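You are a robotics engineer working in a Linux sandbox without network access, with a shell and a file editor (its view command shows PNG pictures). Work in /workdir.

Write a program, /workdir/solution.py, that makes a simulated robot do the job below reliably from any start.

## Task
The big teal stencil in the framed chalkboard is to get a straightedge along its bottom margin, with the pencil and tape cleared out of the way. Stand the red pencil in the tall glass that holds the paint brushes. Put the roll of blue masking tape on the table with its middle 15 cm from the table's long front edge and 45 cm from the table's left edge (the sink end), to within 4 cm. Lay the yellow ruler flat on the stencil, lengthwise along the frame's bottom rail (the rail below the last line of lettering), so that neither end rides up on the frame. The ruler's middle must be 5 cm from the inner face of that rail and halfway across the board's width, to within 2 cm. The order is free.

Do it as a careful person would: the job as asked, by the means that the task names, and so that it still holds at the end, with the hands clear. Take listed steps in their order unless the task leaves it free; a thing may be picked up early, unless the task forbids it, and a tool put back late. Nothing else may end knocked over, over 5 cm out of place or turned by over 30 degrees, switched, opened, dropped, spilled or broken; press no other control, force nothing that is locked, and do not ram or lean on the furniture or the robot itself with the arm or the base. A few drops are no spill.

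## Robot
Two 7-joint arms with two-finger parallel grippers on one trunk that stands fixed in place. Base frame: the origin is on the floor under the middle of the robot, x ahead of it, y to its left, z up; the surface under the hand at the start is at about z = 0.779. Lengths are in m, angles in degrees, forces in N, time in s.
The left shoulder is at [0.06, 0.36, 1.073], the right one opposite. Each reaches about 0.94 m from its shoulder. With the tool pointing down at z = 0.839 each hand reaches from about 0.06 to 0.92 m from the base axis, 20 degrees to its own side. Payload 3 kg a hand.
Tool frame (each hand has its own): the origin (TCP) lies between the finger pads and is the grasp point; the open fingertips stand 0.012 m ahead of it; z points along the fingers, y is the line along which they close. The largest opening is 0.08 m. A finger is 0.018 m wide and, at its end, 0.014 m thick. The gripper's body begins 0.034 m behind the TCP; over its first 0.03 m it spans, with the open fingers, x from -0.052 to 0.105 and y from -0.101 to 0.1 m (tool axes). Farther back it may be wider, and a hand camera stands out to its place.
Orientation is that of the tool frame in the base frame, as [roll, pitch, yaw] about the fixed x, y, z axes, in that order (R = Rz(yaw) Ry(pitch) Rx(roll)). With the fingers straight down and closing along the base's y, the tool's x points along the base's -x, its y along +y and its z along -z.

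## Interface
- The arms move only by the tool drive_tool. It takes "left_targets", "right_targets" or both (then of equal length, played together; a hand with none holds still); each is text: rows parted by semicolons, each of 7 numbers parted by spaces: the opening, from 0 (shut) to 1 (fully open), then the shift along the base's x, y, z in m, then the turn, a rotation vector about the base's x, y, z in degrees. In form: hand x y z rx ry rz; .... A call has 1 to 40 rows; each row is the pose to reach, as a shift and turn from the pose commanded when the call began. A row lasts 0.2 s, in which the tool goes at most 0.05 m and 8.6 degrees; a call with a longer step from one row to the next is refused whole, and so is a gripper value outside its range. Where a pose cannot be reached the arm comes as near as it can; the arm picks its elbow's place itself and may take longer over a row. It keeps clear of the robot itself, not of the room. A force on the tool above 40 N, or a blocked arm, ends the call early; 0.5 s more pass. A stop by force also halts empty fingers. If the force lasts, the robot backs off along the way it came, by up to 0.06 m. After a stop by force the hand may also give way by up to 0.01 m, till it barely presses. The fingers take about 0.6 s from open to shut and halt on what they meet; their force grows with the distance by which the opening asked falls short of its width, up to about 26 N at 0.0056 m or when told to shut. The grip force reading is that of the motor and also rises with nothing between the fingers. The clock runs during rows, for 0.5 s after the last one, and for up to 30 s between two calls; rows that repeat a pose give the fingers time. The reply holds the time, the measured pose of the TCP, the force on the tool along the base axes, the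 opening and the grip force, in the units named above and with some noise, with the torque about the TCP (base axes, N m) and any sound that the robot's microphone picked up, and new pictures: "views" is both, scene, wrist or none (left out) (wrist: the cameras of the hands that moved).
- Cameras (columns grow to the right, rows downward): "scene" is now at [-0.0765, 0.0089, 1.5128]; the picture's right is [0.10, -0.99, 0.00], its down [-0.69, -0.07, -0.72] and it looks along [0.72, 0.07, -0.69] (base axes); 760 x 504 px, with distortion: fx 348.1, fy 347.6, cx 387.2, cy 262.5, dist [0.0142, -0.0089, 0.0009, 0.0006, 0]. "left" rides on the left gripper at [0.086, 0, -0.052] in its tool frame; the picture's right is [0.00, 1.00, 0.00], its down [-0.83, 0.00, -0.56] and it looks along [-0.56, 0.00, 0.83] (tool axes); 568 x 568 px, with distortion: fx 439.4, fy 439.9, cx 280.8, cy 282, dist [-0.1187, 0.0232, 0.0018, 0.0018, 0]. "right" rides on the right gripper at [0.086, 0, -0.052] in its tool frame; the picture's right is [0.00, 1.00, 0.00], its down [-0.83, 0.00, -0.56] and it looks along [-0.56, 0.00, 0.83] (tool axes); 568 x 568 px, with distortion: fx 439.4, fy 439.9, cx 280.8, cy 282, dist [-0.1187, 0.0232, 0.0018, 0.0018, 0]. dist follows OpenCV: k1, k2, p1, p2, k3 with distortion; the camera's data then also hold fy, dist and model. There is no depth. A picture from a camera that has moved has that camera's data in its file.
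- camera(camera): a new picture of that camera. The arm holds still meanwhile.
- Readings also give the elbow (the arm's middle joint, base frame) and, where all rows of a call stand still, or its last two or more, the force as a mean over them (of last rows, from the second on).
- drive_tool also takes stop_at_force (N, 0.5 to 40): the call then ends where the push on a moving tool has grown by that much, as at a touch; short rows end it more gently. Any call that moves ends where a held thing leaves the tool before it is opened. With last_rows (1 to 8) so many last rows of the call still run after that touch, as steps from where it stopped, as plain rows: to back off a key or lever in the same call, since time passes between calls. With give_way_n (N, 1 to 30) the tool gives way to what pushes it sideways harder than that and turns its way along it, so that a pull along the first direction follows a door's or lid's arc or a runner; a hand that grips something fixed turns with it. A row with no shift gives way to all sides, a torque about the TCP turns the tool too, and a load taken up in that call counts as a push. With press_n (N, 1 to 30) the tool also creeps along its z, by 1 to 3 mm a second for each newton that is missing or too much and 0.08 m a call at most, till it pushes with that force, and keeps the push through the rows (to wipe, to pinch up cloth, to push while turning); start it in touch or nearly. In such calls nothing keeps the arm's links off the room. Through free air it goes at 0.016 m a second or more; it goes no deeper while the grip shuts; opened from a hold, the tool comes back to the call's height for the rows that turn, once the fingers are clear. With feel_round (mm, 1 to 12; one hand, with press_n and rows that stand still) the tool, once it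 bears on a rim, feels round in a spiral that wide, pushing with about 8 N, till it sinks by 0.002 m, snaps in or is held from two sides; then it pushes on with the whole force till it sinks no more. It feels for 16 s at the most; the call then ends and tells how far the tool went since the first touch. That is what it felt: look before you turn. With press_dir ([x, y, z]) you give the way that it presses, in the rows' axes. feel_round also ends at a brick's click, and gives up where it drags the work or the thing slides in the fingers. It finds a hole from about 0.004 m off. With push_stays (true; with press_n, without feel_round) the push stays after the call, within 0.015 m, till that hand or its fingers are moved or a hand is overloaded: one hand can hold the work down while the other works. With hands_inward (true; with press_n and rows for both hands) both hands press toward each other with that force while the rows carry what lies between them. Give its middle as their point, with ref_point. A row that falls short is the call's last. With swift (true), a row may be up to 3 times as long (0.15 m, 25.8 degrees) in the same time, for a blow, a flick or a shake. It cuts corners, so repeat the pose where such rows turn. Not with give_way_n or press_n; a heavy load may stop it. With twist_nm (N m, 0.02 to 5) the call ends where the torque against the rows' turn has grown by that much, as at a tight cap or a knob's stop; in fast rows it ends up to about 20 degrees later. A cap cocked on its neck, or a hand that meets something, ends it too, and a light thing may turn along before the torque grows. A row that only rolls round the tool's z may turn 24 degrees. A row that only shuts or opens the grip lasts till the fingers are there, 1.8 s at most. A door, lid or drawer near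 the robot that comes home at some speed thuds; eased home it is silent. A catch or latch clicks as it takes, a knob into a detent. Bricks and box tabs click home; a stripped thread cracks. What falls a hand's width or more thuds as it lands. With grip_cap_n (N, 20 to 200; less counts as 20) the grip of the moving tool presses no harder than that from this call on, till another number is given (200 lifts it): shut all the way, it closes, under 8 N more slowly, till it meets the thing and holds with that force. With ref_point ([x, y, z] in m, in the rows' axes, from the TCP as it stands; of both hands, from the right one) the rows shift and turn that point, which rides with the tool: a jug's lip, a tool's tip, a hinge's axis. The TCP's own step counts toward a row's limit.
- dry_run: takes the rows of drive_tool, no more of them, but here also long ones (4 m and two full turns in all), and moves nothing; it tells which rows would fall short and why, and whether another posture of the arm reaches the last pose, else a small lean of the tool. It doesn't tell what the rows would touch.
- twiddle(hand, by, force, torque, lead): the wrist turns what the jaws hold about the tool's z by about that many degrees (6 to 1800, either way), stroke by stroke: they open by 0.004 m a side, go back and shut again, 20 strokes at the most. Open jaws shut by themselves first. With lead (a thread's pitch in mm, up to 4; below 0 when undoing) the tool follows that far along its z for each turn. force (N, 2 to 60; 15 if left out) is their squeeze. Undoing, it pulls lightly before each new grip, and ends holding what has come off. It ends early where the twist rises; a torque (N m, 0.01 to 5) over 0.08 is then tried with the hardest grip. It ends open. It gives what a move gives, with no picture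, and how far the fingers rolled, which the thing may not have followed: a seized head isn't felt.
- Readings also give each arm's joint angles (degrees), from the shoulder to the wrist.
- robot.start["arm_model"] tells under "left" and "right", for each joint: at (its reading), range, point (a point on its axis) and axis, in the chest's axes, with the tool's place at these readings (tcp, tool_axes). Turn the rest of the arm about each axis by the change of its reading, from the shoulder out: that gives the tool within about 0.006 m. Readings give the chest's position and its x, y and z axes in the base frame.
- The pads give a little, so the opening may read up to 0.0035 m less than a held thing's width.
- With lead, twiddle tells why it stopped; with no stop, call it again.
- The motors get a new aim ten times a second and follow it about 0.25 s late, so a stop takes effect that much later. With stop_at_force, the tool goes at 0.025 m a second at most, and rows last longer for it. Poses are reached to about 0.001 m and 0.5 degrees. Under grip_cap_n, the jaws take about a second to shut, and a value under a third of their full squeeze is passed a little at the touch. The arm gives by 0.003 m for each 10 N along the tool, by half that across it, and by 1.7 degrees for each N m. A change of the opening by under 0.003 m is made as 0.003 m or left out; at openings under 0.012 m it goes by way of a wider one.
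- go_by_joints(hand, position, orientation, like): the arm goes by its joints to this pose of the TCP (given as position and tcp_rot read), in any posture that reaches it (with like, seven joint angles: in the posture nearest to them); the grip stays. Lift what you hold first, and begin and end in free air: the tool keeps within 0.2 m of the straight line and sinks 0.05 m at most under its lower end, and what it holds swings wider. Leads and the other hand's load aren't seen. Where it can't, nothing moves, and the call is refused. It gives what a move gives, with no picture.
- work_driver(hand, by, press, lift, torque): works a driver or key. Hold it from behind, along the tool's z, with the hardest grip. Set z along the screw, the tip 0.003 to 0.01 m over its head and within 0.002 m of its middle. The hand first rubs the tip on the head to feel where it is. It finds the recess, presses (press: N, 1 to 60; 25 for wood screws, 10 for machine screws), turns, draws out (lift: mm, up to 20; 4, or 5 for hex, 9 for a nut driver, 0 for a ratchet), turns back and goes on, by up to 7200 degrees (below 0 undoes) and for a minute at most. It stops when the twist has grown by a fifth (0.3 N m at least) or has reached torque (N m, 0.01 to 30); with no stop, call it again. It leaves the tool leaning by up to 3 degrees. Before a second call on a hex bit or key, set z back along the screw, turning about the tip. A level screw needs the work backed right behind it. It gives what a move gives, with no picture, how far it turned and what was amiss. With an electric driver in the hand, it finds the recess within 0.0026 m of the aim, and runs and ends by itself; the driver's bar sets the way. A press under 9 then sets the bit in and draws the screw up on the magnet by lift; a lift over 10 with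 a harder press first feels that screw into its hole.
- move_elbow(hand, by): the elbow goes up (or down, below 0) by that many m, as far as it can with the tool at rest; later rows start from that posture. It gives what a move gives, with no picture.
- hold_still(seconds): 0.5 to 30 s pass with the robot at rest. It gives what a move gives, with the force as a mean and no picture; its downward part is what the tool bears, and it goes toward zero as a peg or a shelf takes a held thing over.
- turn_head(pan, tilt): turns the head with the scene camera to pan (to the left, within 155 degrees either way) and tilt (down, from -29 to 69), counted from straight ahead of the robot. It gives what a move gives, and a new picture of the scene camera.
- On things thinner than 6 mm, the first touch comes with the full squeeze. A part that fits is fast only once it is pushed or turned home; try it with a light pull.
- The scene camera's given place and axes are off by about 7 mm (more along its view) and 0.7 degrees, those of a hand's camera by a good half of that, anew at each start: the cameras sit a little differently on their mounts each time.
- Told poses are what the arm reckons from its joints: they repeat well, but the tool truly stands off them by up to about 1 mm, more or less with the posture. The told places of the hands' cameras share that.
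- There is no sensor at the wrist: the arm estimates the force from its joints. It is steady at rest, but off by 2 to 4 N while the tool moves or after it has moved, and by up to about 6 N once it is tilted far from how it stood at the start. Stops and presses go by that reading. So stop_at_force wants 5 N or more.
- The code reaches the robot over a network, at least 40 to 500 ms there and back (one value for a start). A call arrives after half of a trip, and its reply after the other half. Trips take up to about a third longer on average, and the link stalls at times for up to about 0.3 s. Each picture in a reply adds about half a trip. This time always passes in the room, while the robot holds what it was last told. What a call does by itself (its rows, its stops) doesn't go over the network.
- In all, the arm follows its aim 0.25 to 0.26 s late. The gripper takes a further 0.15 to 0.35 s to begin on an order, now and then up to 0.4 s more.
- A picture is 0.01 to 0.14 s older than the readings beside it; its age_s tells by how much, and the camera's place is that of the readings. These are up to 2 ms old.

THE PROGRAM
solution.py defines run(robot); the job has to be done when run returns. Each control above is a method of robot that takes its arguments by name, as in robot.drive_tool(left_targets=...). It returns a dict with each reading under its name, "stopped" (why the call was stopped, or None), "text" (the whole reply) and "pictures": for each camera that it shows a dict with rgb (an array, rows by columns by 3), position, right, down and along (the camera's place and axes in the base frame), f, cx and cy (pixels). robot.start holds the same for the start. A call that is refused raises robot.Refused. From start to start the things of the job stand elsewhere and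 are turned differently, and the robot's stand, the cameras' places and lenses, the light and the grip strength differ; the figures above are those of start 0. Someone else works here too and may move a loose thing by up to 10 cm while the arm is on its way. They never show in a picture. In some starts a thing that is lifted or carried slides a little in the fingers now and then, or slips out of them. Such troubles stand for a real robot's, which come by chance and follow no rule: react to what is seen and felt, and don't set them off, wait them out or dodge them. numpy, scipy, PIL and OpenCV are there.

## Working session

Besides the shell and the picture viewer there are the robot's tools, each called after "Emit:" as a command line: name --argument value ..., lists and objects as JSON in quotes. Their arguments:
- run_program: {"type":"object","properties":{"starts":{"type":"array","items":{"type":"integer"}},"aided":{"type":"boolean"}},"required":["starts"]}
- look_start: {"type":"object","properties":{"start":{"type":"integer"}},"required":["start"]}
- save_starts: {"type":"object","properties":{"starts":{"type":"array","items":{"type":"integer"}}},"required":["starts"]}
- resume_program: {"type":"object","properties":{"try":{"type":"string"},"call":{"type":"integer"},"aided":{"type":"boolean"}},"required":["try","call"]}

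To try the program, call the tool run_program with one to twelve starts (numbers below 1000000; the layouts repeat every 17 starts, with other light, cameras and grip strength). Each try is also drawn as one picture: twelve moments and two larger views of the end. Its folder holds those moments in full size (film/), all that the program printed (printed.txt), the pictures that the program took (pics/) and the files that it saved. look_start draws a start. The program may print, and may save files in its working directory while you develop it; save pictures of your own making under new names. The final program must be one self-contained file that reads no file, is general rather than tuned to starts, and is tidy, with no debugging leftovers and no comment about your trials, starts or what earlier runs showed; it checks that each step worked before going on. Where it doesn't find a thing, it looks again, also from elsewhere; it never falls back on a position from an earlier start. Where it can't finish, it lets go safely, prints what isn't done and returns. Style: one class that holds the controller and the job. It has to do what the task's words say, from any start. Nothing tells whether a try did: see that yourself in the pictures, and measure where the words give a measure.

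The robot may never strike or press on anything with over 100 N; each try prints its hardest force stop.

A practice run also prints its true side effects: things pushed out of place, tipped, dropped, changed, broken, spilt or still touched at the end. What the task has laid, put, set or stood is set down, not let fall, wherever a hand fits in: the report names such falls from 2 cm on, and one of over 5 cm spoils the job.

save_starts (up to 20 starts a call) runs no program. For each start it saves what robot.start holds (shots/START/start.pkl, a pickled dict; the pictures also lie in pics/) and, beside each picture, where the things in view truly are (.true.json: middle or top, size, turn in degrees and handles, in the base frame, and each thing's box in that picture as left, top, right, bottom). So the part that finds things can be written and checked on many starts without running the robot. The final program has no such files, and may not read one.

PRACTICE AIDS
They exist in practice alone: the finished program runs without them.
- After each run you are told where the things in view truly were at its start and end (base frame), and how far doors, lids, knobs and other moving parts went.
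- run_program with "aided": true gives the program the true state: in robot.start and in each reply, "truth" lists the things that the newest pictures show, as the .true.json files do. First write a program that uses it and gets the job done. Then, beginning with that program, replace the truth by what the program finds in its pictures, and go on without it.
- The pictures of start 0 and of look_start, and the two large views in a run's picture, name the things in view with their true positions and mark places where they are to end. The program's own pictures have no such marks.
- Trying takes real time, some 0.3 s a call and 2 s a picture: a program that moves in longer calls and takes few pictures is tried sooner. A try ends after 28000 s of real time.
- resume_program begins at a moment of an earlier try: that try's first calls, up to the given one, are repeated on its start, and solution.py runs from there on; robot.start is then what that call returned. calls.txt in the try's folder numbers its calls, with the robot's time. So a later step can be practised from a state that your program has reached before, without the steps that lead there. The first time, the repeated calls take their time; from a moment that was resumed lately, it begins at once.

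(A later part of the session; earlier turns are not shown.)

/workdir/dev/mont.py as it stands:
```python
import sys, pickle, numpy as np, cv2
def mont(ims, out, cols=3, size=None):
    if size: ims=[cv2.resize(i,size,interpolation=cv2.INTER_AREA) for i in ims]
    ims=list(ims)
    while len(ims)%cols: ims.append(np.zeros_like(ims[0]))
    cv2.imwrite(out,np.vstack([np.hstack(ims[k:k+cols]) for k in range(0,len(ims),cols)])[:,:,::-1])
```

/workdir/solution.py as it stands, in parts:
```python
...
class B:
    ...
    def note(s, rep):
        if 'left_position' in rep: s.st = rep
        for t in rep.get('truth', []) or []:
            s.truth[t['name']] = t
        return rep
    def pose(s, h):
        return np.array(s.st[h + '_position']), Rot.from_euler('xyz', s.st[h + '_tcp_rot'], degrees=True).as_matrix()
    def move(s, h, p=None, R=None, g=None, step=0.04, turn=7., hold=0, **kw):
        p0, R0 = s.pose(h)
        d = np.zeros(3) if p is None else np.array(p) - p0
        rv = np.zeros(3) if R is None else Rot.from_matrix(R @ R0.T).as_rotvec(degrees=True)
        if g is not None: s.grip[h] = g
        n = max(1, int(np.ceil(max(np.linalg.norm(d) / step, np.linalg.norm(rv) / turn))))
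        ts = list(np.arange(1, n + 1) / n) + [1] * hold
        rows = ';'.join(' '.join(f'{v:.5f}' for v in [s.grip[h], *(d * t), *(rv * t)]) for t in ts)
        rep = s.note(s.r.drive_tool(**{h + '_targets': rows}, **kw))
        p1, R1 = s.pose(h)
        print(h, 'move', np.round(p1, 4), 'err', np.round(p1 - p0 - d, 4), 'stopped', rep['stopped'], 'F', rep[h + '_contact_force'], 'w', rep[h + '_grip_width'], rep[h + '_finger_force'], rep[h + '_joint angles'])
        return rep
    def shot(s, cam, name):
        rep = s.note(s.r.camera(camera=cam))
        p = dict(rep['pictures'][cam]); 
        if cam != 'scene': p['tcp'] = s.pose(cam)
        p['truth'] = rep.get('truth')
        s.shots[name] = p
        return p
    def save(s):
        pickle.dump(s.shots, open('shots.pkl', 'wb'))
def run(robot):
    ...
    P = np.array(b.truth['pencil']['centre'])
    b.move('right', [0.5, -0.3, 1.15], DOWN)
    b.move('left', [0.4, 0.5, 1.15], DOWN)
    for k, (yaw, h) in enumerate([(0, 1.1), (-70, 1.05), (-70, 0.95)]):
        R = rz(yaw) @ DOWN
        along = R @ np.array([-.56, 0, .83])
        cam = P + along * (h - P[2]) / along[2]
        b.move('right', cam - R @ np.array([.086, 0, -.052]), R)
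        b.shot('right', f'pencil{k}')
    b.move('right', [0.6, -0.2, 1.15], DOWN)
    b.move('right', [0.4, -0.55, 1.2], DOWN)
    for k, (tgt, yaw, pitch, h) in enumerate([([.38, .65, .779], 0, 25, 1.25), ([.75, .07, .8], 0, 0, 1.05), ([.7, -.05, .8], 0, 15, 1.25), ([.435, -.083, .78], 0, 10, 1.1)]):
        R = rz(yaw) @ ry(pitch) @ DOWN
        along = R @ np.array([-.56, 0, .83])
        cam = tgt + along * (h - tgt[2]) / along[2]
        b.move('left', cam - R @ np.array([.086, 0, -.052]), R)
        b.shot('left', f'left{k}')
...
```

```bash
cd /workdir; cat > dev/kin.py <<'E'
import numpy as np
from scipy.spatial.transform import Rotation as Rot
def skew(a): return np.array([[0,-a[2],a[1]],[a[2],0,-a[0]],[-a[1],a[0],0]])
class Arm:
    def __init__(s, start, hand):
        m=start['arm_model'][hand]; c=np.array(start['chest position'])
        s.q0=np.radians(m['at']); s.lim=np.radians(m['range']); s.pt=np.array(m['point'])+c; s.ax=np.array(m['axis']); s.ax/=np.linalg.norm(s.ax,axis=1)[:,None]
        s.tcp=np.array(m['tcp'])+c; s.R=np.array(m['tool_axes']).T; s.K=np.array([skew(a) for a in s.ax]); s.K2=s.K@s.K
    def fk(s,q):
        "q: (n,7)"
        n=len(q); R=np.tile(np.eye(3),(n,1,1)); t=np.zeros((n,3)); P=[];A=[]
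        for j in range(7):
            P.append(R@s.pt[j]+t); A.append(R@s.ax[j]); d=(q[:,j]-s.q0[j])[:,None,None]
            R=R@(np.eye(3)+np.sin(d)*s.K[j]+(1-np.cos(d))*s.K2[j]); t=P[-1]-R@s.pt[j]
        return R@s.tcp+t, R@s.R, np.stack(P,1), np.stack(A,1)
    def ik(s,p,R,q,it=60,margin=np.radians(8)):
        for _ in range(it):
            x,Rx,P,A=s.fk(q)
            e=np.c_[p-x,0.3*Rot.from_matrix(R@Rx.transpose(0,2,1)).as_rotvec()]
            J=np.concatenate([np.cross(A,x[:,None]-P),0.3*A],2).transpose(0,2,1)
            dq=(J.transpose(0,2,1)@np.linalg.solve(J@J.transpose(0,2,1)+1e-3*np.eye(6),e[...,None]))[...,0]
            dq/=np.maximum(1,np.abs(dq).max(1)/0.4)[:,None]
            q=np.clip(q+dq,s.lim[:,0]+margin,s.lim[:,1]-margin)
        return q,np.linalg.norm(e,axis=1)
E
cat > dev/reach.py <<'E'
import sys; sys.path.insert(0,'dev')
from kin import *; import pickle, json
rng=np.random.default_rng(0)
st=pickle.load(open('shots/0/start.pkl','rb'))
arms={h:Arm(st,h) for h in('left','right')}
def level(az,up=1):
    z=-np.array([np.cos(az),np.sin(az),0]); x=np.array([0,0,up*1.]); return np.c_[x,np.cross(z,x),z]
print('hand stands at azimuth', *[f'{a:4d}' for a in range(0,360,20)])
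for i in range(17):
    T=json.load(open(f'shots/{i}/pics/000_scene.true.json'))['things']
    G=np.array([t for t in T if t['name']=='tall glass'][0]['centre']); b=np.mean([t['centre'] for t in T if t['name']=='art brush'],0)-G
    free=np.degrees(np.arctan2(-b[1],-b[0]))%360
    for h,up in(('right',1),('right',-1),('left',1)):
        A=arms[h]; row=''
        for az in range(0,360,20):
            R=level(np.radians(az),up); p=np.r_[G[:2],0.95]-0.02*R[:,2]
            q0=rng.uniform(np.radians([-90,-60,-90,40,-160,-20,-200]),np.radians([90,70,90,160,160,170,110]),(60,7))
            q,e=A.ik(p,R,q0); ok=e<2e-3
            x,Rx,P,Ax=A.fk(q); ok&=(P[:,3,2]>1.05)&(P[:,4,2]>0.93)
            q2,e2=A.ik(p+[0,0,.24],R,q,30); ok&=e2<2e-3
            near=abs((az-free+180)%360-180)<=60
            row+=f'{ok.sum():4d}'+('*' if near else ' ')
        print(f'{i:2d} {G[0]:.2f} {G[1]:.2f} {h[0]} {up:2d} {free:4.0f}',row)
E
time python3 dev/reach.py
```

```text
hand stands at azimuth    0   20   40   60   80  100  120  140  160  180  200  220  240  260  280  300  320  340
 0 0.41 -0.47 r  1  240   43   40   42   38   37   35    0    0    0    0    0*  18*  25*  36*  28*  25*  39   37 
 0 0.41 -0.47 r -1  240   48   28   23   28    7    7    0    0    0    0    0*  15*  25*  33*  29*  31*  43   52 
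 0 0.41 -0.47 l  1  240    0    0    0   31   26   14    0   29   28    0    0*   0*   0*   0*   0*   0*   0    0 
 1 0.38 -0.21 r  1  129   39   47   45   41   39*  37*  30*  24*   0*   0*   0    0    0   24   29   39   29   33 
 1 0.38 -0.21 r -1  129   33   50   45   37   23*  20*   9*   5*   0*   0*   0    0    0   21   32   37   23   27 
 1 0.38 -0.21 l  1  129    0   35   32   37   27*  19*   0*  13*  21*  30*  36   34    0    0    0    0    0    0 
 2 0.46 -0.46 r  1  184   39   40   43   39   37   34   28    1*   0*   0*   8*  24*  28*  31   29   26   30   38 
 2 0.46 -0.46 r -1  184   45   24   30   14    3    5    0    1*   0*   0*   6*  27*  27*  28   37   31   39   30 
 2 0.46 -0.46 l  1  184    0    0    0    0   29   18    0   23*  21*   0*   0*   0*   0*   0    0    0    0    0 
 3 0.42 -0.36 r  1   91   40   41   44*  42*  47*  30*  29*   0*   0    0    0    0   34   28   32   21   32   48 
 3 0.42 -0.36 r -1   91   55   44   20*  24*   9*   6*   0*   0*   0    0    0    0   33   33   26   35   29   39 
 3 0.42 -0.36 l  1   91    0    0   36*  26*  31*  13*   0*  18*  17   39    0    0    0    0    0    0    0    0 
 4 0.44 -0.38 r  1  220   44   45   36   34   37   31   31    0    0*   0*   0*   0*  24*  29*  38   35   30   46 
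 4 0.44 -0.38 r -1  220   50   45   24   23   14    5    0    0    0*   0*   0*   0*  25*  33*  29   25   31   38 
 4 0.44 -0.38 l  1  220    0    0    0   38   27    9    0   16   20*  26*   0*   0*   0*   0*   0    0    0    0 
 5 0.25 -0.08 r  1  132   31   45   42   43   46*  38*  27*  24*  26*   9*   0    0    0    0    0   34   38   35 
 5 0.25 -0.08 r -1  132   34   26   54   53   43*  30*   6*  19*   6*   0*   0    0    0    0    0   33   35   40 
 5 0.25 -0.08 l  1  132   33   30   31   33   26*   2*   0*  15*  19*  20*  22   37   41   24   15    4   26   41 
 6 0.44 -0.40 r  1   88   44   46   38*  41*  39*  39*  36*   0*   0    0    1   10   30   33   37   29   32   43 
 6 0.44 -0.40 r -1   88   53   43   25*  28*  15*  10*   0*   0*   0    0    0   15   30   29   36   24   33   33 
 6 0.44 -0.40 l  1   88    0    0    0*  35*  33*  19*   0*  17*  23   30    0    0    0    0    0    0    0    0 
 7 0.33 -0.46 r  1  124   38   46   37   33   42*   0*   0*   0*   0*   0*   0    1   27   29   36   31   43   35 
 7 0.33 -0.46 r -1  124   45   38   15   18    6*   0*   0*   0*   0*   0*   0    0   32   32   34   31   46   51 
 7 0.33 -0.46 l  1  124    0    0    0   29   26*   0*   5*  16*  31*   0*   0    0    0    0    0    0    0    0 
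 8 0.38 -0.37 r  1  132   42   46   37   35   39*  35*  13*   0*   0*   0*   0    0   29   30   33   27   36   38 
 8 0.38 -0.37 r -1  132   56   41   29   21   16*  11*   0*   0*   0*   0*   0    0   20   30   26   36   27   55 
 8 0.38 -0.37 l  1  132    0    0   25   35   34*  12*   0*  22*  23*  36*   0    0    0    0    0    0    0    0 
 9 0.54 -0.51 r  1   16    2*  34*  48*  43*  38   32   24   25    0   19   24   21   29   23   34   31   16*   0*
 9 0.54 -0.51 r -1   16    0*  13*  20*  15*   9    7    0   12    0   16   17   18   31   28   27   22   15*   0*
 9 0.54 -0.51 l  1   16    0*   0*   0*   0*   0    0    0    0    0    0    0    0    0    0    0    0    0*   0*
10 0.37 -0.32 r  1  172   50   39   38   37   38   37   35*   0*   0*   0*   0*   0*   0   34   34   33   39   42 
10 0.37 -0.32 r -1  172   55   55   40   15   16   17    0*   0*   0*   0*   0*   0*   0   26   30   36   33   30 
10 0.37 -0.32 l  1  172    0    0   31   29   31    9    0*  29*  19*  29*  31*   0*   0    0    0    0    0    0 
11 0.48 -0.44 r  1   85   32   37   49*  44*  34*  38*  32*   6*   0    0    6   25   24   32   24   31   25   33 
11 0.48 -0.44 r -1   85   45   31   37*  14*  13*   9*   0*   3*   0    0    3   19   27   36   31   39   31   28 
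11 0.48 -0.44 l  1   85    0    0    0*   0*  23*  22*   0*  20*  23    0    0    0    0    0    0    0    0    0 
12 0.45 -0.35 r  1  276   49   45   37   37   41   38   30    0    0    0    0    0*  23*  34*  36*  35*  39*  49 
12 0.45 -0.35 r -1  276   51   51   30   19   14    5    5    0    2    0    0    0*  25*  22*  23*  30*  31*  39 
12 0.45 -0.35 l  1  276    0    0    0   38   27   26    0   18   29   32    0    0*   0*   0*   0*   0*   0*   0 
13 0.49 -0.30 r  1   59   27*  24*  34*  38*  34*  41*  34   30    2    0    0   21   32   35   31   30   31   24 
13 0.49 -0.30 r -1   59   16*  32*  36*  31*  16*  13*   6    0    0    0    0   13   24   20   32   36   35   27 
13 0.49 -0.30 l  1   59    0*   0*   0*  30*  30*  23*   0    5   30   30   29    0    0    0    0    0    0    0 
14 0.43 -0.36 r  1  243   45   43   38   42   42   29   31    0    0    0    0*   0*  28*  27*  34*  30*  37   44 
14 0.43 -0.36 r -1  243   53   49   20   18   10   10    0    0    0    0    0*   0*  31*  30*  27*  36*  40   36 
14 0.43 -0.36 l  1  243    0    0   29   30   26   15    0   17   25   26    0*   0*   0*   0*   0*   0*   0    0 
15 0.33 -0.33 r  1  357   41*  42*  42*  40   31   25   16    0    0    0    0    0    0   27   32   29*  34*  39*
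15 0.33 -0.33 r -1  357   49*  48*  24*  24   17   12    0    0    0    0    0    0    0   16   26   31*  35*  43*
15 0.33 -0.33 l  1  357    0*  39*  35*  23   30    0    0   22   25   32   30    0    0    0    0    0*   0*   0*
16 0.43 -0.50 r  1  187   44   36   47   44   38   35    3    0*   0*   0*   0*  26*  28*  29   31   29   41   47 
16 0.43 -0.50 r -1  187   46   21   27   12   10    4    0    0*   0*   0*   2*  20*  26*  31   27   36   29   49 
16 0.43 -0.50 l  1  187    0    0    0    0   24   23    6   20*   0*   0*   0*   0*   0*   0    0    0    0    0 
real	0m48.228s
user	0m47.859s
sys	0m0.082s
```

```bash
cd /workdir; cat > dev/aided.py <<'E'
import pickle, numpy as np, cv2
from scipy.spatial.transform import Rotation as Rot
np.set_printoptions(precision=4, suppress=True, linewidth=200)
DOWN = np.diag([-1., 1., -1.])
def rz(d): return Rot.from_euler('z', d, degrees=True).as_matrix()
def ry(d): return Rot.from_euler('y', d, degrees=True).as_matrix()
def hd(d): return np.array([np.cos(np.radians(d)), np.sin(np.radians(d)), 0])
def wrap(a): return (a + 180) % 360 - 180
def att(yaw, pitch=0): return rz(yaw) @ ry(pitch) @ DOWN
CAM = np.array([.0864, 0, -.052]); ALONG = np.array([-.5626, 0, .8267])
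class B:
    def __init__(s, robot):
        s.r = robot; s.st = robot.start; s.grip = {'left': 1., 'right': 1.}; s.shots = {}; s.truth = {}; s.held = None; s.n = 0
        s.note(robot.start)
    def note(s, rep):
        if 'left_position' in rep: s.st = rep
        T = rep.get('truth', []) or []
        for t in T:
            n = t['name']
            if n in s.truth and n != 'art brush' and 'centre' in t and n != s.held and np.linalg.norm(np.subtract(t['centre'], s.truth[n]['centre'])) > 0.003:
                print('!!! MOVED', n, s.truth[n]['centre'], s.truth[n].get('yaw'), '->', t['centre'], t.get('yaw'), 't', s.st['time_s'])
            s.truth[n] = t
        br = [t['centre'] for t in T if t['name'] == 'art brush']
        if len(br) == 4: s.brushes = np.array(br)
        s.seen = {t['name'] for t in T}
        return rep
    def c(s, n): return np.array(s.truth[n]['centre'])
    def pose(s, h):
        return np.array(s.st[h + '_position']), Rot.from_euler('xyz', s.st[h + '_tcp_rot'], degrees=True).as_matrix()
    def rows(s, h, way, step=None, turn=7., hold=0):
        p0, R0 = s.pose(h); p, R = p0, R0; out = []
        for q, Q in way:
            q = p if q is None else np.array(q); Q = R if Q is None else Q
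            rv = Rot.from_matrix(Q @ R.T).as_rotvec(degrees=True)
            n = 1 if step is None else max(1, int(np.ceil(max(np.linalg.norm(q - p) / step, np.linalg.norm(rv) / turn))))
            for t in np.arange(1, n + 1) / n:
                out.append([s.grip[h], *(p + (q - p) * t - p0), *Rot.from_matrix(Rot.from_rotvec(rv * t, degrees=True).as_matrix() @ R @ R0.T).as_rotvec(degrees=True)])
            p, R = q, Q
        out += [out[-1]] * hold
        return ';'.join(' '.join(f'{v:.5f}' for v in r) for r in out)
    def move(s, h, p=None, R=None, g=None, step=0.04, turn=7., hold=0, **kw):
        if g is not None: s.grip[h] = g / 0.08
        rep = s.note(s.r.drive_tool(**{h + '_targets': s.rows(h, [(p, R)], step, turn, hold)}, **kw))
        s.log(h, rep, p); return rep
    def log(s, h, rep, p=None):
        p1, R1 = s.pose(h)
        x = ''
        if s.held in s.seen: t = s.truth[s.held]; x = f"| rel {R1.T @ (s.c(s.held) - p1)} yaw {t['yaw']} tilt {t['tilt']} z {t['foot_top_z']}"
        print(f"{rep['time_s']:.1f}", h[0], p1, 'err %.4f' % (0 if p is None else np.linalg.norm(p1 - p)), rep['stopped'], 'F', rep[h + '_contact_force'], 'w', rep[h + '_grip_width'], rep[h + '_finger_force'], np.round(rep[h + '_joint angles']).astype(int), x)
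        for k in rep:
            if 'sound' in k: print('   SOUND', rep[k])
    def shot(s, cam, name):
        rep = s.note(s.r.camera(camera=cam))
        p = dict(rep['pictures'][cam]); p['tcp'] = {h: s.pose(h) for h in ('left', 'right')}; p['cam'] = cam
        p['truth'] = rep.get('truth'); s.shots[name] = p
        pickle.dump(s.shots, open('shots.pkl', 'wb'))
        return p
    def look(s, h, tgt, height, yaw=0, pitch=0, name=None):
        R = att(yaw, pitch); a = R @ ALONG
        s.move(h, np.array(tgt) + a * height / a[2] - R @ CAM, R)
        return s.shot(h, name)
    def up(s, h, z, **kw): return s.move(h, np.r_[s.pose(h)[0][:2], z], **kw)

def run(robot):
    b = B(robot)
    st = b.c('screen transfer'); edge = st[0] - 0.147
    b.look('left', [.33, .6, .779], .47, 0, 30, 'corner')
    b.look('left', [edge + .06, st[1], .789], .44, 0, 20, 'board')
    # tape
    for k in range(3):
        T = b.c('masking tape'); b.look('left', T, .24, 0, 10, f'tape{k}')
        T = b.c('masking tape')
        b.move('left', T + [0, -.047, .06], DOWN, g=.05); b.shot('left', f'tapenear{k}')
        if np.linalg.norm(b.c('masking tape') - T) < .004: break
    b.up('left', .805, step=.02, stop_at_force=10)
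    b.move('left', g=0, hold=3); b.held = 'masking tape'
    b.up('left', .86, step=.02); b.shot('left', 'tapeheld')
    goal = np.array([edge - .196, st[1] + .35, 0])
    b.move('left', goal + [0, -.047, .86], step=.03)
    b.shot('left', 'tapeover')
    b.up('left', .805, step=.02)
    r = b.up('left', .785, step=.002, stop_at_force=6); print(r['text'])
    b.move('left', g=.045, hold=3); b.held = None
    b.up('left', .95); b.look('left', goal + [0, 0, .8], .3, 0, 15, 'tapeput')
    b.move('left', [.4, .3, 1.15], DOWN, g=.08)
    # glass
    b.up('right', 1.2); b.shot('scene', 'scene1')
    G = b.c('tall glass'); G[2] = .929
    b.look('right', G, .30, 0, 20, 'glassfar')
    G = b.c('tall glass'); G[2] = .929
    b.look('right', G, .24, 0, 34, 'glasstop')
    b.up('right', 1.13)
    # pencil
    P = b.c('pencil'); yaw = b.truth['pencil']['yaw']
    b.move('right', np.r_[P[:2] - .1 * hd(yaw), 1.1], att(yaw))
    for k in range(3):
        P = b.c('pencil'); yaw = b.truth['pencil']['yaw']
        b.look('right', P, .2, yaw, 5, f'pencil{k}')
        P = b.c('pencil'); yaw = b.truth['pencil']['yaw']
        b.move('right', P - .069 * hd(yaw) + [0, 0, .045], att(yaw), g=.03); b.shot('right', f'pencilnear{k}')
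        if np.linalg.norm(b.c('pencil') - P) < .004: break
    b.up('right', .81, step=.02)
    b.up('right', .79, step=.002, stop_at_force=6)
    b.move('right', hold=1)
    b.up('right', .802)
    b.move('right', g=0, hold=3); b.held = 'pencil'
    b.up('right', .86, step=.02); b.shot('right', 'pencilheld')
    b.up('right', 1.15)
    G = b.c('tall glass'); d = b.brushes.mean(0) - G; free = np.degrees(np.arctan2(-d[1], -d[0]))
    spot = G + .013 * hd(free)
    for off in sorted(range(-90, 91, 10), key=abs):
        az = wrap(free + off); R = att(az, 90)
        at = lambda z, back=0: np.r_[(spot + (.009 + back) * hd(az))[:2], z]
        way = [(at(1.2, .05), att((yaw + az) / 2, 0)), (at(1.2, .05), att(az, 20)), (at(1.22, .1), R), (at(1.12), R), (at(.95), R), (at(.95, .05), R), (at(1.15, .05), R)]
        t = robot.dry_run(right_targets=b.rows('right', way))['text']; print(round(az), off, t)
        if 'short' not in t: break
    for p, Q in way[:3]: b.move('right', p, Q, step=.03, turn=6)
    b.shot('right', 'level0'); b.shot('scene', 'level0s')
    b.move('right', at(1.13, .1), step=.03); b.shot('right', 'level1')
    b.move('right', at(1.11), step=.03); b.shot('right', 'level2'); b.shot('scene', 'level2s')
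    b.move('right', at(1.03), step=.01, stop_at_force=6); b.shot('right', 'level3')
    b.move('right', at(.96), step=.01, stop_at_force=6)
    b.move('right', at(.942), step=.002, stop_at_force=6); b.shot('right', 'level4'); b.shot('scene', 'level4s')
    b.move('right', g=.02, hold=3)
    z = b.pose('right')[0][2]
    b.move('right', at(z + .003, .05), step=.01); b.shot('right', 'released'); b.held = None
    b.move('right', at(1.05, .07), step=.03); b.shot('right', 'released2')
    b.move('right', at(1.2, .07), step=.03)
    b.move('right', *way[1]); b.move('right', at(1.2, .05), att(az / 2, 10))
    G = b.c('tall glass'); G[2] = .929
    b.look('right', G, .26, 0, 34, 'glassend'); b.move('right', [.45, -.5, 1.2], DOWN, g=.08)
    # ruler
    for k in range(3):
        U = b.c('ruler'); yaw = b.truth['ruler']['yaw']
        b.look('left', U, .36, yaw + 90, 15, f'ruler{k}')
        b.move('left', U + [0, 0, .3], att(yaw))
        U = b.c('ruler'); yaw = b.truth['ruler']['yaw']
        b.move('left', U + [0, 0, .06], att(yaw), g=.06); b.shot('left', f'rulernear{k}')
        if np.linalg.norm(b.c('ruler') - U) < .004: break
    b.up('left', .8, step=.02)
    b.up('left', .78, step=.002, stop_at_force=6)
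    b.move('left', hold=1)
    b.up('left', .7915)
    b.move('left', g=0, hold=3); b.held = 'ruler'
    b.up('left', .87, step=.02); b.shot('left', 'rulerheld')
    b.move('left', [edge + .049, st[1], .87], att(-90), step=.03); b.shot('left', 'rulerover')
    b.up('left', .81, step=.02)
    b.up('left', .79, step=.002, stop_at_force=6)
    b.move('left', g=.046, hold=3); b.held = None
    b.up('left', 1.0); b.look('left', [edge + .06, st[1], .789], .44, 0, 20, 'boardend')
    b.shot('scene', 'sceneend')
E
cp dev/aided.py solution.py
```

```text
(no output)
```

Emit:
run_program --starts '[0]' --aided true

```text
start 0: the program crashed; ended at 38 s after 28 calls; force stops 0; side effects: none; picture: runs/003_start0/film.png
truly, at the start (base frame, m): pencil middle [0.731, -0.12, 0.792], turned -70.0 degrees; tall glass middle [0.413, -0.467, 0.854], turned -14.0 degrees; masking tape middle [0.75, 0.07, 0.801], turned -90.0 degrees; wooden table leaf top [0.46, -0.08, 0.779], turned -90.0 degrees; ruler middle [0.435, -0.083, 0.78], turned -85.0 degrees; screen transfer middle [0.803, -0.05, 0.789], its own corners [[0.656, 0.179, 0.789], [0.656, -0.278, 0.789], [0.95, -0.278, 0.789], [0.95, 0.179, 0.789]], 99% lying open; art brush middle [0.43, -0.454, 0.905], turned 36.0 degrees; art brush middle [0.415, -0.445, 0.905], turned 84.0 degrees; art brush middle [0.434, -0.466, 0.905], turned 4.0 degrees; art brush middle [0.403, -0.45, 0.903], turned 81.0 degrees
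truly, at the end (base frame, m): pencil middle [0.731, -0.12, 0.792], turned -70.0 degrees; tall glass middle [0.413, -0.467, 0.854], turned -14.0 degrees; masking tape middle [0.459, 0.299, 0.791], turned -90.0 degrees; wooden table leaf top [0.46, -0.08, 0.779], turned -90.0 degrees; ruler middle [0.435, -0.083, 0.78], turned -85.0 degrees; screen transfer middle [0.803, -0.05, 0.789], its own corners [[0.656, 0.178, 0.789], [0.656, -0.279, 0.789], [0.95, -0.279, 0.789], [0.95, 0.178, 0.789]], 99% lying open; art brush middle [0.434, -0.466, 0.905], turned 4.0 degrees; art brush middle [0.43, -0.454, 0.905], turned 36.0 degrees; art brush middle [0.415, -0.445, 0.905], turned 84.0 degrees; art brush middle [0.403, -0.45, 0.903], turned 81.0 degrees; red paste lid middle [0.683, -0.431, 0.788], turned -90.0 degrees; small squeegee middle [0.66, -0.575, 0.782], turned 94.0 degrees; red paste jar middle [0.714, -0.353, 0.802], turned 5.0 degrees
, -4.4, 13.2, 18.5]
left_elbow: [0.217, 0.325, 1.3569]
right_position: [0.5165, -0.3209, 1.217]
right_tcp_rot: [180.0, -0.1, -179.9]
right_contact_force: [-0.4, -0.7, -2.5]
right_ft_torque: [0.07, -0.13, 0.13]
right_grip_width: 0.0799
right_finger_force: 0.0
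right_joint angles: [-0.3, -18.5, 4.4, 116.9, 1.4, 81.6, 3.5]
right_elbow: [0.0383, -0.354, 1.3988]
left joints allow a turn about the tool's z of: [270.0, -150.0]
chest position: [0.0002, -0.0001, 1.073]
chest axes: [[1.0, 0.0, 0.0], [0.0, 1.0, 0.0], [0.0, 0.0, 1.0]]
head pan, tilt: [5.8, 44.0]
stopped in row 8 (left hand): the force on the tool changed by as much as was asked; the commanded pose now lies on the row's line, as far along as the tool got
27.5 l [0.4597 0.2525 0.7944] err 0.0000 None F [1.8, -0.9, 1.9] w 0.0448 0.1 [ 11  15   4 152  -4  13  18] | rel [0.0005 0.0465 0.0036] yaw -90.0 tilt 0 z [0.779, 0.804]
28.9 l [0.4599 0.2527 0.9495] err 0.0006 None F [2.0, -0.6, 0.8] w 0.0448 0.1 [ 10 -12   6 152   2  40  14] 
30.2 l [0.425  0.3004 1.0279] err 0.0007 None F [1.5, -1.1, 1.4] w 0.0448 0.0 [  7 -19   1 144   3  70   7] 
31.7 l [0.4005 0.2993 1.1496] err 0.0009 None F [1.4, -1.3, -1.4] w 0.0797 0.1 [  7 -39   2 143   1  76   9] 
32.5 r [ 0.5162 -0.3209  1.2006] err 0.0009 None F [1.3, -0.2, -1.0] w 0.0799 0.1 [  0 -19   4 119   1  79   4] 
35.0 r [ 0.4007 -0.467   1.15  ] err 0.0007 None F [0.8, -0.5, -1.0] w 0.0799 0.0 [ -7 -24  -6 129  -7  94 -12] 
!!! MOVED small squeegee [0.66, -0.575, 0.782] 94.0 -> [0.735, -0.58, 0.782] 82.0 t 37.0
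37.0 r [ 0.4548 -0.4669  1.0778] err 0.0003 None F [-1.4, -1.6, 1.1] w 0.0799 0.1 [ -6  -3  -5 119  -7  97 -10] 
!!! MOVED small squeegee [0.735, -0.58, 0.782] 82.0 -> [0.66, -0.575, 0.782] 94.0 t 37.0
!!! MOVED small squeegee [0.66, -0.575, 0.782] 94.0 -> [0.735, -0.58, 0.782] 82.0 t 37.0
!!! MOVED small squeegee [0.735, -0.58, 0.782] 82.0 -> [0.66, -0.575, 0.782] 94.0 t 38.1
38.1 r [ 0.4547 -0.467   1.1303] err 0.0003 None F [1.2, -2.4, 0.1] w 0.0799 0.1 [ -6  -4  -5 113  -7 105 -11] 
Traceback (most recent call last):
  File "solution.py", line 95, in run
    b.move('right', np.r_[P[:2] - .1 * hd(yaw), 1.1], att(yaw))
                          ~~~~~~^~~~~~~~~~~~~~
ValueError: operands could not be broadcast together with shapes (2,) (3,)
```

```bash
cd /workdir; sed -i 's/np.r_\[P\[:2\] - .1 \* hd(yaw), 1.1\]/np.r_[(P - .1 * hd(yaw))[:2], 1.1]/; s/if n in s.truth and n != .art brush. and/if n in s.truth and n in ("pencil", "ruler", "masking tape", "tall glass", "screen transfer") and/; s/; print(r\[.text.\])//' dev/aided.py; cp dev/aided.py solution.py; head -12 runs/003_start0/printed.txt | cut -c1-250
```

```text
4.0 l [0.3444 0.5989 1.1607] err 0.0012 None F [2.5, -1.8, 3.0] w 0.0799 0.1 [ -7 -19 -21 122 -19 103 -25] 
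8.7 l [0.6374 0.0104 1.1507] err 0.0676 None F [0.8, 0.5, 0.6] w 0.0799 0.1 [ 25  50   9  28   4 120  33] 
11.5 l [0.7166 0.0707 0.9752] err 0.0016 None F [1.7, 0.4, -0.3] w 0.0799 0.0 [17 43  8 68 -2 78 24] 
13.0 l [0.7501 0.0229 0.8621] err 0.0011 None F [1.2, -1.4, -1.1] w 0.05 0.1 [22 55  6 64 -6 61 29] 
16.0 l [0.7501 0.023  0.8039] err 0.0011 None F [1.2, -2.5, -0.3] w 0.05 0.2 [22 61  6 63 -6 57 29] 
17.8 l [0.7502 0.0231 0.8041] err 0.0000 None F [1.1, -2.3, -0.4] w 0.0187 26.3 [22 61  6 63 -6 57 29] 
18.9 l [0.7504 0.0233 0.8589] err 0.0011 None F [0.8, -2.0, 0.5] w 0.0187 26.1 [22 55  6 64 -6 61 28] | rel [0.0003 0.0467 0.003 ] yaw -90.0 tilt 0 z [0.843, 0.869]
22.3 l [0.4596 0.2527 0.8611] err 0.0012 None F [2.0, -1.7, -0.9] w 0.0187 26.1 [ 10   2   5 154   0  24  15] | rel [0.0004 0.0463 0.0031] yaw -90.0 tilt 0 z [0.845, 0.871]
23.6 l [0.46   0.2527 0.805 ] err 0.0004 None F [1.2, -0.8, -0.1] w 0.0187 25.8 [ 10  13   4 153  -4  15  18] | rel [-0.0001  0.0463  0.003 ] yaw -90.0 tilt 0 z [0.789, 0.815]
25.7 l [0.4599 0.2525 0.7944] err 0.0094 stopped in row 8 (left hand): the force on the tool changed by as much as was asked; the commanded pose now lies on the row's line, as far along as the tool got F [2.3, -0.9, 1.1] w 0.0187 26.3 [ 11  15   4 15
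time_s: 25.7
left_position: [0.4599, 0.2525, 0.7944]
```

Emit:
run_program --starts '[0]' --aided true

```text
start 0: the program ran to its end; ended at 131 s after 95 calls; force stops 0; side effects: none; picture: runs/004_start0/film.png
truly, at the start (base frame, m): pencil middle [0.731, -0.12, 0.792], turned -70.0 degrees; tall glass middle [0.413, -0.467, 0.854], turned -14.0 degrees; masking tape middle [0.75, 0.07, 0.801], turned -90.0 degrees; wooden table leaf top [0.46, -0.08, 0.779], turned -90.0 degrees; ruler middle [0.435, -0.083, 0.78], turned -85.0 degrees; screen transfer middle [0.803, -0.05, 0.789], its own corners [[0.656, 0.179, 0.789], [0.656, -0.278, 0.789], [0.95, -0.278, 0.789], [0.95, 0.179, 0.789]], 99% lying open; art brush middle [0.43, -0.454, 0.905], turned 36.0 degrees; art brush middle [0.415, -0.445, 0.905], turned 84.0 degrees; art brush middle [0.434, -0.466, 0.905], turned 4.0 degrees; art brush middle [0.403, -0.45, 0.903], turned 81.0 degrees
truly, at the end (base frame, m): pencil middle [0.42, -0.469, 0.878], turned -143.0 degrees; tall glass middle [0.413, -0.467, 0.854], turned -14.0 degrees; masking tape middle [0.46, 0.298, 0.791], turned -88.0 degrees; wooden table leaf top [0.46, -0.08, 0.779], turned -90.0 degrees; ruler middle [0.707, -0.052, 0.79], turned -89.0 degrees; screen transfer middle [0.803, -0.05, 0.789], its own corners [[0.656, 0.178, 0.789], [0.656, -0.279, 0.789], [0.95, -0.279, 0.789], [0.95, 0.178, 0.789]], 99% lying open; art brush middle [0.434, -0.466, 0.905], turned 4.0 degrees; art brush middle [0.43, -0.454, 0.905], turned 36.0 degrees; art brush middle [0.415, -0.445, 0.905], turned 84.0 degrees; art brush middle [0.403, -0.45, 0.903], turned 80.0 degrees; hardboard panel middle [0.844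, -0.114, 0.781], turned -90.0 degrees; craft mat middle [0.871, -0.113, 0.779], turned -90.0 degrees; framed chalkboard middle [0.969, -0.051, 0.803], turned -90.0 degrees; red paste jar middle [0.714, -0.353, 0.802], turned 5.0 degrees; yellow paste jar middle [0.788, -0.348, 0.802], turned 5.0 degrees; white paste jar middle [0.861, -0.37, 0.802], turned 5.0 degrees
 ruler [0.439, -0.134, 0.78] -85.0 -> [0.439, -0.142, 0.78] -85.0 t 102.2
!!! MOVED ruler [0.439, -0.142, 0.78] -85.0 -> [0.441, -0.164, 0.78] -85.0 t 105.7
105.7 l [ 0.3842 -0.1464  1.0667] err 0.0010 None F [1.5, -1.4, 0.8] w 0.0598 0.0 [ 33  15  23 100   8  73  58] 
109.0 l [ 0.4395 -0.1425  1.0815] err 0.0017 None F [1.5, 0.9, -0.1] w 0.0598 0.0 [ 26  16  30  99  -9  68 -27] 
111.0 l [ 0.4399 -0.1644  0.839 ] err 0.0015 None F [0.0, -0.2, -0.4] w 0.0598 0.1 [ 33  38  23 104 -21  42 -18] 
112.2 l [ 0.4408 -0.1638  0.8002] err 0.0011 None F [0.8, -1.0, -1.6] w 0.0598 0.0 [ 34  42  21 103 -22  39 -17] 
114.2 l [ 0.4409 -0.1636  0.7915] err 0.0115 stopped in row 7 (left hand): the force on the tool changed by as much as was asked; the commanded pose now lies on the row's line, as far along as the tool got F [1.4, -1.2, -1.6] w 0.0598 0.1 [ 34  43  21 103 -23  38 -17] 
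115.2 l [ 0.441  -0.1635  0.7915] err 0.0000 None F [1.5, -1.1, -1.7] w 0.0598 0.1 [ 34  43  21 103 -23  38 -17] 
116.0 l [ 0.4411 -0.1636  0.7915] err 0.0001 None F [1.4, -1.1, -1.7] w 0.0598 0.0 [ 34  43  21 103 -23  38 -17] 
117.8 l [ 0.441  -0.1636  0.7915] err 0.0000 None F [1.3, -1.0, -1.8] w 0.0329 25.9 [ 34  43  21 103 -23  38 -17] 
119.1 l [ 0.4408 -0.1638  0.8696] err 0.0005 None F [1.0, -1.9, 0.0] w 0.0329 25.9 [ 32  34  24 104 -19  45 -19] | rel [-0.0001 -0.0008  0.0106] yaw -85.0 tilt 0 z [0.857, 0.86]
121.9 l [ 0.7049 -0.0501  0.8708] err 0.0008 None F [1.3, -1.4, -0.9] w 0.0329 26.4 [ 20  55  20  67 -18  61 -49] | rel [-0.0009  0.      0.0108] yaw -90.0 tilt 0 z [0.858, 0.861]
123.4 l [ 0.7048 -0.05    0.81  ] err 0.0001 None F [1.1, 0.2, 0.7] w 0.0329 25.8 [ 21  60  18  66 -20  56 -49] | rel [-0.001  -0.0009  0.011 ] yaw -90.0 tilt 0 z [0.797, 0.801]
125.5 l [ 0.7052 -0.0498  0.8009] err 0.0109 stopped in row 8 (left hand): the force on the tool changed by as much as was asked; the commanded pose now lies on the row's line, as far along as the tool got F [1.2, 0.5, 2.1] w 0.0329 26.2 [ 21  61  18  65 -20  56 -49] | rel [-0.0012 -0.0003  0.0109] yaw -90.0 tilt 0 z [0.788, 0.792]
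127.3 l [ 0.7052 -0.0497  0.802 ] err 0.0000 None F [1.6, -1.4, 2.3] w 0.0459 0.0 [ 21  61  18  65 -20  56 -49] | rel [-0.0023  0.0017  0.012 ] yaw -89.0 tilt 0 z [0.789, 0.792]
128.9 l [ 0.7045 -0.0507  0.9984] err 0.0020 None F [1.5, -1.4, -0.7] w 0.0459 0.1 [ 20  47  21  60 -16  74 -51] 
130.8 l [ 0.6909 -0.0495  1.0528] err 0.1005 None F [3.4, -0.5, -1.0] w 0.0459 0.1 [ 29  60  14  26 -12 102 -23]
```

```bash
cd /workdir; sed -e 's/stopped in row \([0-9]*\) ([a-z]* hand): the force on the tool changed[^F]*/TOUCH\1 /' runs/004_start0/printed.txt | sed -n '16,75p' | cut -c1-215
python3 - <<'E'
import sys; sys.path.insert(0,'dev')
from mont import *
S=pickle.load(open('runs/004_start0/shots.pkl','rb'))
print(list(S))
mont([S[k]['rgb'] for k in ['pencilnear0','pencilheld','level1','level2','level3','level4','released','glassend']],'dev/a.png',4,(400,400))
E
```

```text
34.3 r [ 0.3998 -0.467   1.151 ] err 0.0006 None F [0.7, 0.0, -1.0] w 0.0799 0.1 [ -7 -24  -6 129  -7  94 -12] 
35.6 r [ 0.4551 -0.4667  1.0769] err 0.0009 None F [0.0, -1.3, 0.7] w 0.0799 0.2 [ -6  -2  -5 119  -7  98 -10] 
36.7 r [ 0.4548 -0.4673  1.1305] err 0.0008 None F [-1.1, -1.2, -0.3] w 0.0799 0.1 [ -6  -4  -5 113  -7 105 -11] 
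39.9 r [ 0.6973 -0.026   1.1   ] err 0.0005 None F [-0.1, 0.5, -1.0] w 0.0799 0.0 [ 23  33   7  68  -4  80 100] 
41.5 r [ 0.7208 -0.0912  0.9329] err 0.0004 None F [-0.7, 1.8, -1.4] w 0.0799 0.0 [16 37  7 85  1 57 90] 
42.9 r [ 0.7068 -0.0551  0.8366] err 0.0007 None F [0.7, 0.1, -1.0] w 0.0304 0.1 [22 46  4 85 -4 49 97] 
44.0 r [ 0.7069 -0.0549  0.8097] err 0.0004 None F [0.8, 0.3, -0.8] w 0.0304 0.0 [22 49  3 84 -4 47 97] 
46.2 r [ 0.7075 -0.0546  0.8015] err 0.0115 TOUCH8 F [0.8, 1.4, 0.1] w 0.0304 0.1 [23 50  3 84 -3 46 97] 
47.2 r [ 0.7075 -0.0546  0.8015] err 0.0000 None F [0.9, 1.4, 0.0] w 0.0304 0.1 [23 50  3 84 -3 46 97] 
48.0 r [ 0.7075 -0.0546  0.8015] err 0.0005 None F [1.0, 1.4, 0.0] w 0.0304 0.1 [23 50  3 84 -3 46 97] 
49.9 r [ 0.7076 -0.0546  0.8015] err 0.0000 None F [0.9, 1.5, -0.5] w 0.0067 25.8 [23 50  3 84 -3 46 97] 
51.1 r [ 0.7069 -0.0549  0.8599] err 0.0008 None F [1.3, -0.3, -3.0] w 0.0067 25.9 [23 44  3 85 -3 51 97] | rel [-0.0691 -0.0003  0.0089] yaw -70.0 tilt 13 z [0.846, 0.856]
53.5 r [ 0.7069 -0.0553  1.1506] err 0.0007 None F [1.0, 0.5, -3.3] w 0.0067 26.1 [23 33  3 60 -2 87 96] | rel [-0.0687 -0.0003  0.0096] yaw -70.0 tilt 13 z [1.137, 1.146]
-120 0 every row is in reach
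58.2 r [ 0.3777 -0.5295  1.1998] err 0.0003 None F [2.4, 1.3, -1.8] w 0.0067 26.0 [ -3 -39 -18 134 -12  84  78] | rel [-0.0687 -0.0003  0.0089] yaw -95.0 tilt 12 z [1.186, 1.195]
60.0 r [ 0.3779 -0.53    1.1997] err 0.0006 None F [0.8, 0.7, -1.5] w 0.0067 26.1 [ -6 -40 -24 135   5  81  94] | rel [-0.0685 -0.0003  0.0087] yaw -120.0 tilt 24 z [1.134, 1.202]
63.0 r [ 0.3529 -0.5721  1.2207] err 0.0013 None F [1.3, 4.3, -3.1] w 0.0067 26.4 [ 11 -46 -66 138  46  90  71] | rel [-0.0687  0.0001  0.0082] yaw 99.0 tilt 90 z [1.066, 1.238]
64.6 r [ 0.3529 -0.5737  1.1287] err 0.0014 None F [1.9, 2.7, -2.5] w 0.0067 26.4 [ 17 -42 -79 142  42  88  60] | rel [-0.0687 -0.0003  0.0087] yaw 96.0 tilt 90 z [0.974, 1.147]
66.1 r [ 0.402  -0.486   1.1107] err 0.0007 None F [0.7, 2.4, -2.3] w 0.0067 25.6 [ 20 -42 -70 152  51  75  55] | rel [-0.0687  0.0002  0.0094] yaw 94.0 tilt 90 z [0.956, 1.128]
70.2 r [ 0.4021 -0.4864  1.0298] err 0.0003 None F [2.7, 1.1, 1.0] w 0.0067 26.0 [ 34 -38 -88 152  49  73  44] | rel [-0.0678  0.0006  0.0089] yaw 94.0 tilt 90 z [0.876, 1.048]
73.7 r [ 0.4019 -0.4858  0.96  ] err 0.0004 None F [2.9, 1.0, -0.8] w 0.0067 25.8 [  49  -41 -105  151   45   69   37] | rel [-0.068  -0.0002  0.0088] yaw 85.0 tilt 90 z [0.806, 0.978]
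76.3 r [ 0.4024 -0.4862  0.9472] err 0.0052 TOUCH10 F [1.1, 1.5, -2.3] w 0.0067 26.0 [  51  -42 -108  150   44   68   36] | rel [-0.0682  0.0005  0.0085] yaw -141.0 tilt 90 z [0.793, 0.965]
78.4 r [ 0.4024 -0.4862  0.9473] err 0.0000 None F [0.8, 1.4, -2.4] w 0.0196 0.0 [  51  -42 -108  150   44   68   36] | rel [-0.0693  0.0069  0.0236] yaw -143.0 tilt 81 z [0.792, 0.963]
80.3 r [ 0.3775 -0.5304  0.9497] err 0.0010 None F [3.4, 3.5, -3.0] w 0.0196 0.0 [  48  -41 -111  146   39   74   38] | rel [-0.0717  0.0069  0.0744] yaw -143.0 tilt 81 z [0.792, 0.963]
81.8 r [ 0.367  -0.5471  1.0501] err 0.0007 None F [2.6, 2.3, -3.4] w 0.0196 0.1 [ 28 -33 -90 146  45  85  46] 
83.5 r [ 0.3685 -0.5473  1.201 ] err 0.0013 None F [1.1, 2.7, -3.1] w 0.0196 0.0 [  8 -41 -63 142  50  90  66] 
86.1 r [ 0.3775 -0.5296  1.1997] err 0.0003 None F [0.7, 0.0, -1.4] w 0.0196 0.0 [-10 -39 -21 135   7  81  91] 
88.5 r [ 0.3776 -0.5293  1.1995] err 0.0006 None F [1.5, -0.1, -1.9] w 0.0196 0.1 [  4 -35 -27 128  -8  92  43] 
91.0 r [ 0.4543 -0.4668  1.0976] err 0.0003 None F [-0.8, -2.5, 1.1] w 0.0196 0.0 [ 20  -4 -30 117  -8 100  -9] 
92.7 r [ 0.4499 -0.5     1.2005] err 0.0005 None F [1.1, 1.3, -1.8] w 0.0799 0.0 [ 18 -31 -30 126 -15  82  -6] 
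96.1 l [ 0.3798 -0.0868  1.0678] err 0.0011 None F [2.0, -1.5, 0.5] w 0.0797 0.1 [ 21   6  30 111  10  72  53] 
100.2 l [ 0.4339 -0.0835  1.0804] err 0.0013 None F [3.0, -0.1, 1.4] w 0.0797 0.2 [ 18   6  33 111  -4  64 -32] 
!!! MOVED ruler [0.435, -0.083, 0.78] -85.0 -> [0.439, -0.134, 0.78] -85.0 t 102.2
102.2 l [ 0.4345 -0.0838  0.8398] err 0.0010 None F [0.5, -1.4, -0.3] w 0.0598 0.1 [ 24  29  25 120 -21  36 -21] 
!!! MOVED ruler [0.439, -0.134, 0.78] -85.0 -> [0.439, -0.142, 0.78] -85.0 t 102.2
!!! MOVED ruler [0.439, -0.142, 0.78] -85.0 -> [0.441, -0.164, 0.78] -85.0 t 105.7
105.7 l [ 0.3842 -0.1464  1.0667] err 0.0010 None F [1.5, -1.4, 0.8] w 0.0598 0.0 [ 33  15  23 100   8  73  58] 
109.0 l [ 0.4395 -0.1425  1.0815] err 0.0017 None F [1.5, 0.9, -0.1] w 0.0598 0.0 [ 26  16  30  99  -9  68 -27] 
111.0 l [ 0.4399 -0.1644  0.839 ] err 0.0015 None F [0.0, -0.2, -0.4] w 0.0598 0.1 [ 33  38  23 104 -21  42 -18] 
112.2 l [ 0.4408 -0.1638  0.8002] err 0.0011 None F [0.8, -1.0, -1.6] w 0.0598 0.0 [ 34  42  21 103 -22  39 -17] 
114.2 l [ 0.4409 -0.1636  0.7915] err 0.0115 TOUCH7 F [1.4, -1.2, -1.6] w 0.0598 0.1 [ 34  43  21 103 -23  38 -17] 
115.2 l [ 0.441  -0.1635  0.7915] err 0.0000 None F [1.5, -1.1, -1.7] w 0.0598 0.1 [ 34  43  21 103 -23  38 -17] 
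116.0 l [ 0.4411 -0.1636  0.7915] err 0.0001 None F [1.4, -1.1, -1.7] w 0.0598 0.0 [ 34  43  21 103 -23  38 -17] 
117.8 l [ 0.441  -0.1636  0.7915] err 0.0000 None F [1.3, -1.0, -1.8] w 0.0329 25.9 [ 34  43  21 103 -23  38 -17] 
119.1 l [ 0.4408 -0.1638  0.8696] err 0.0005 None F [1.0, -1.9, 0.0] w 0.0329 25.9 [ 32  34  24 104 -19  45 -19] | rel [-0.0001 -0.0008  0.0106] yaw -85.0 tilt 0 z [0.857, 0.86]
121.9 l [ 0.7049 -0.0501  0.8708] err 0.0008 None F [1.3, -1.4, -0.9] w 0.0329 26.4 [ 20  55  20  67 -18  61 -49] | rel [-0.0009  0.      0.0108] yaw -90.0 tilt 0 z [0.858, 0.861]
123.4 l [ 0.7048 -0.05    0.81  ] err 0.0001 None F [1.1, 0.2, 0.7] w 0.0329 25.8 [ 21  60  18  66 -20  56 -49] | rel [-0.001  -0.0009  0.011 ] yaw -90.0 tilt 0 z [0.797, 0.801]
125.5 l [ 0.7052 -0.0498  0.8009] err 0.0109 TOUCH8 F [1.2, 0.5, 2.1] w 0.0329 26.2 [ 21  61  18  65 -20  56 -49] | rel [-0.0012 -0.0003  0.0109] yaw -90.0 tilt 0 z [0.788, 0.792]
127.3 l [ 0.7052 -0.0497  0.802 ] err 0.0000 None F [1.6, -1.4, 2.3] w 0.0459 0.0 [ 21  61  18  65 -20  56 -49] | rel [-0.0023  0.0017  0.012 ] yaw -89.0 tilt 0 z [0.789, 0.792]
128.9 l [ 0.7045 -0.0507  0.9984] err 0.0020 None F [1.5, -1.4, -0.7] w 0.0459 0.1 [ 20  47  21  60 -16  74 -51] 
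130.8 l [ 0.6909 -0.0495  1.0528] err 0.1005 None F [3.4, -0.5, -1.0] w 0.0459 0.1 [ 29  60  14  26 -12 102 -23] 
['corner', 'board', 'tape0', 'tapenear0', 'tapeheld', 'tapeover', 'tapeput', 'scene1', 'glassfar', 'glasstop', 'pencil0', 'pencilnear0', 'pencilheld', 'level0', 'level0s', 'level1', 'level2', 'level2s', 'level3', 'level4', 'level4s', 'released', 'released2', 'glassend', 'ruler0', 'rulernear0', 'ruler1', 'rulernear1', 'rulerheld', 'rulerover', 'boardend', 'sceneend']
```

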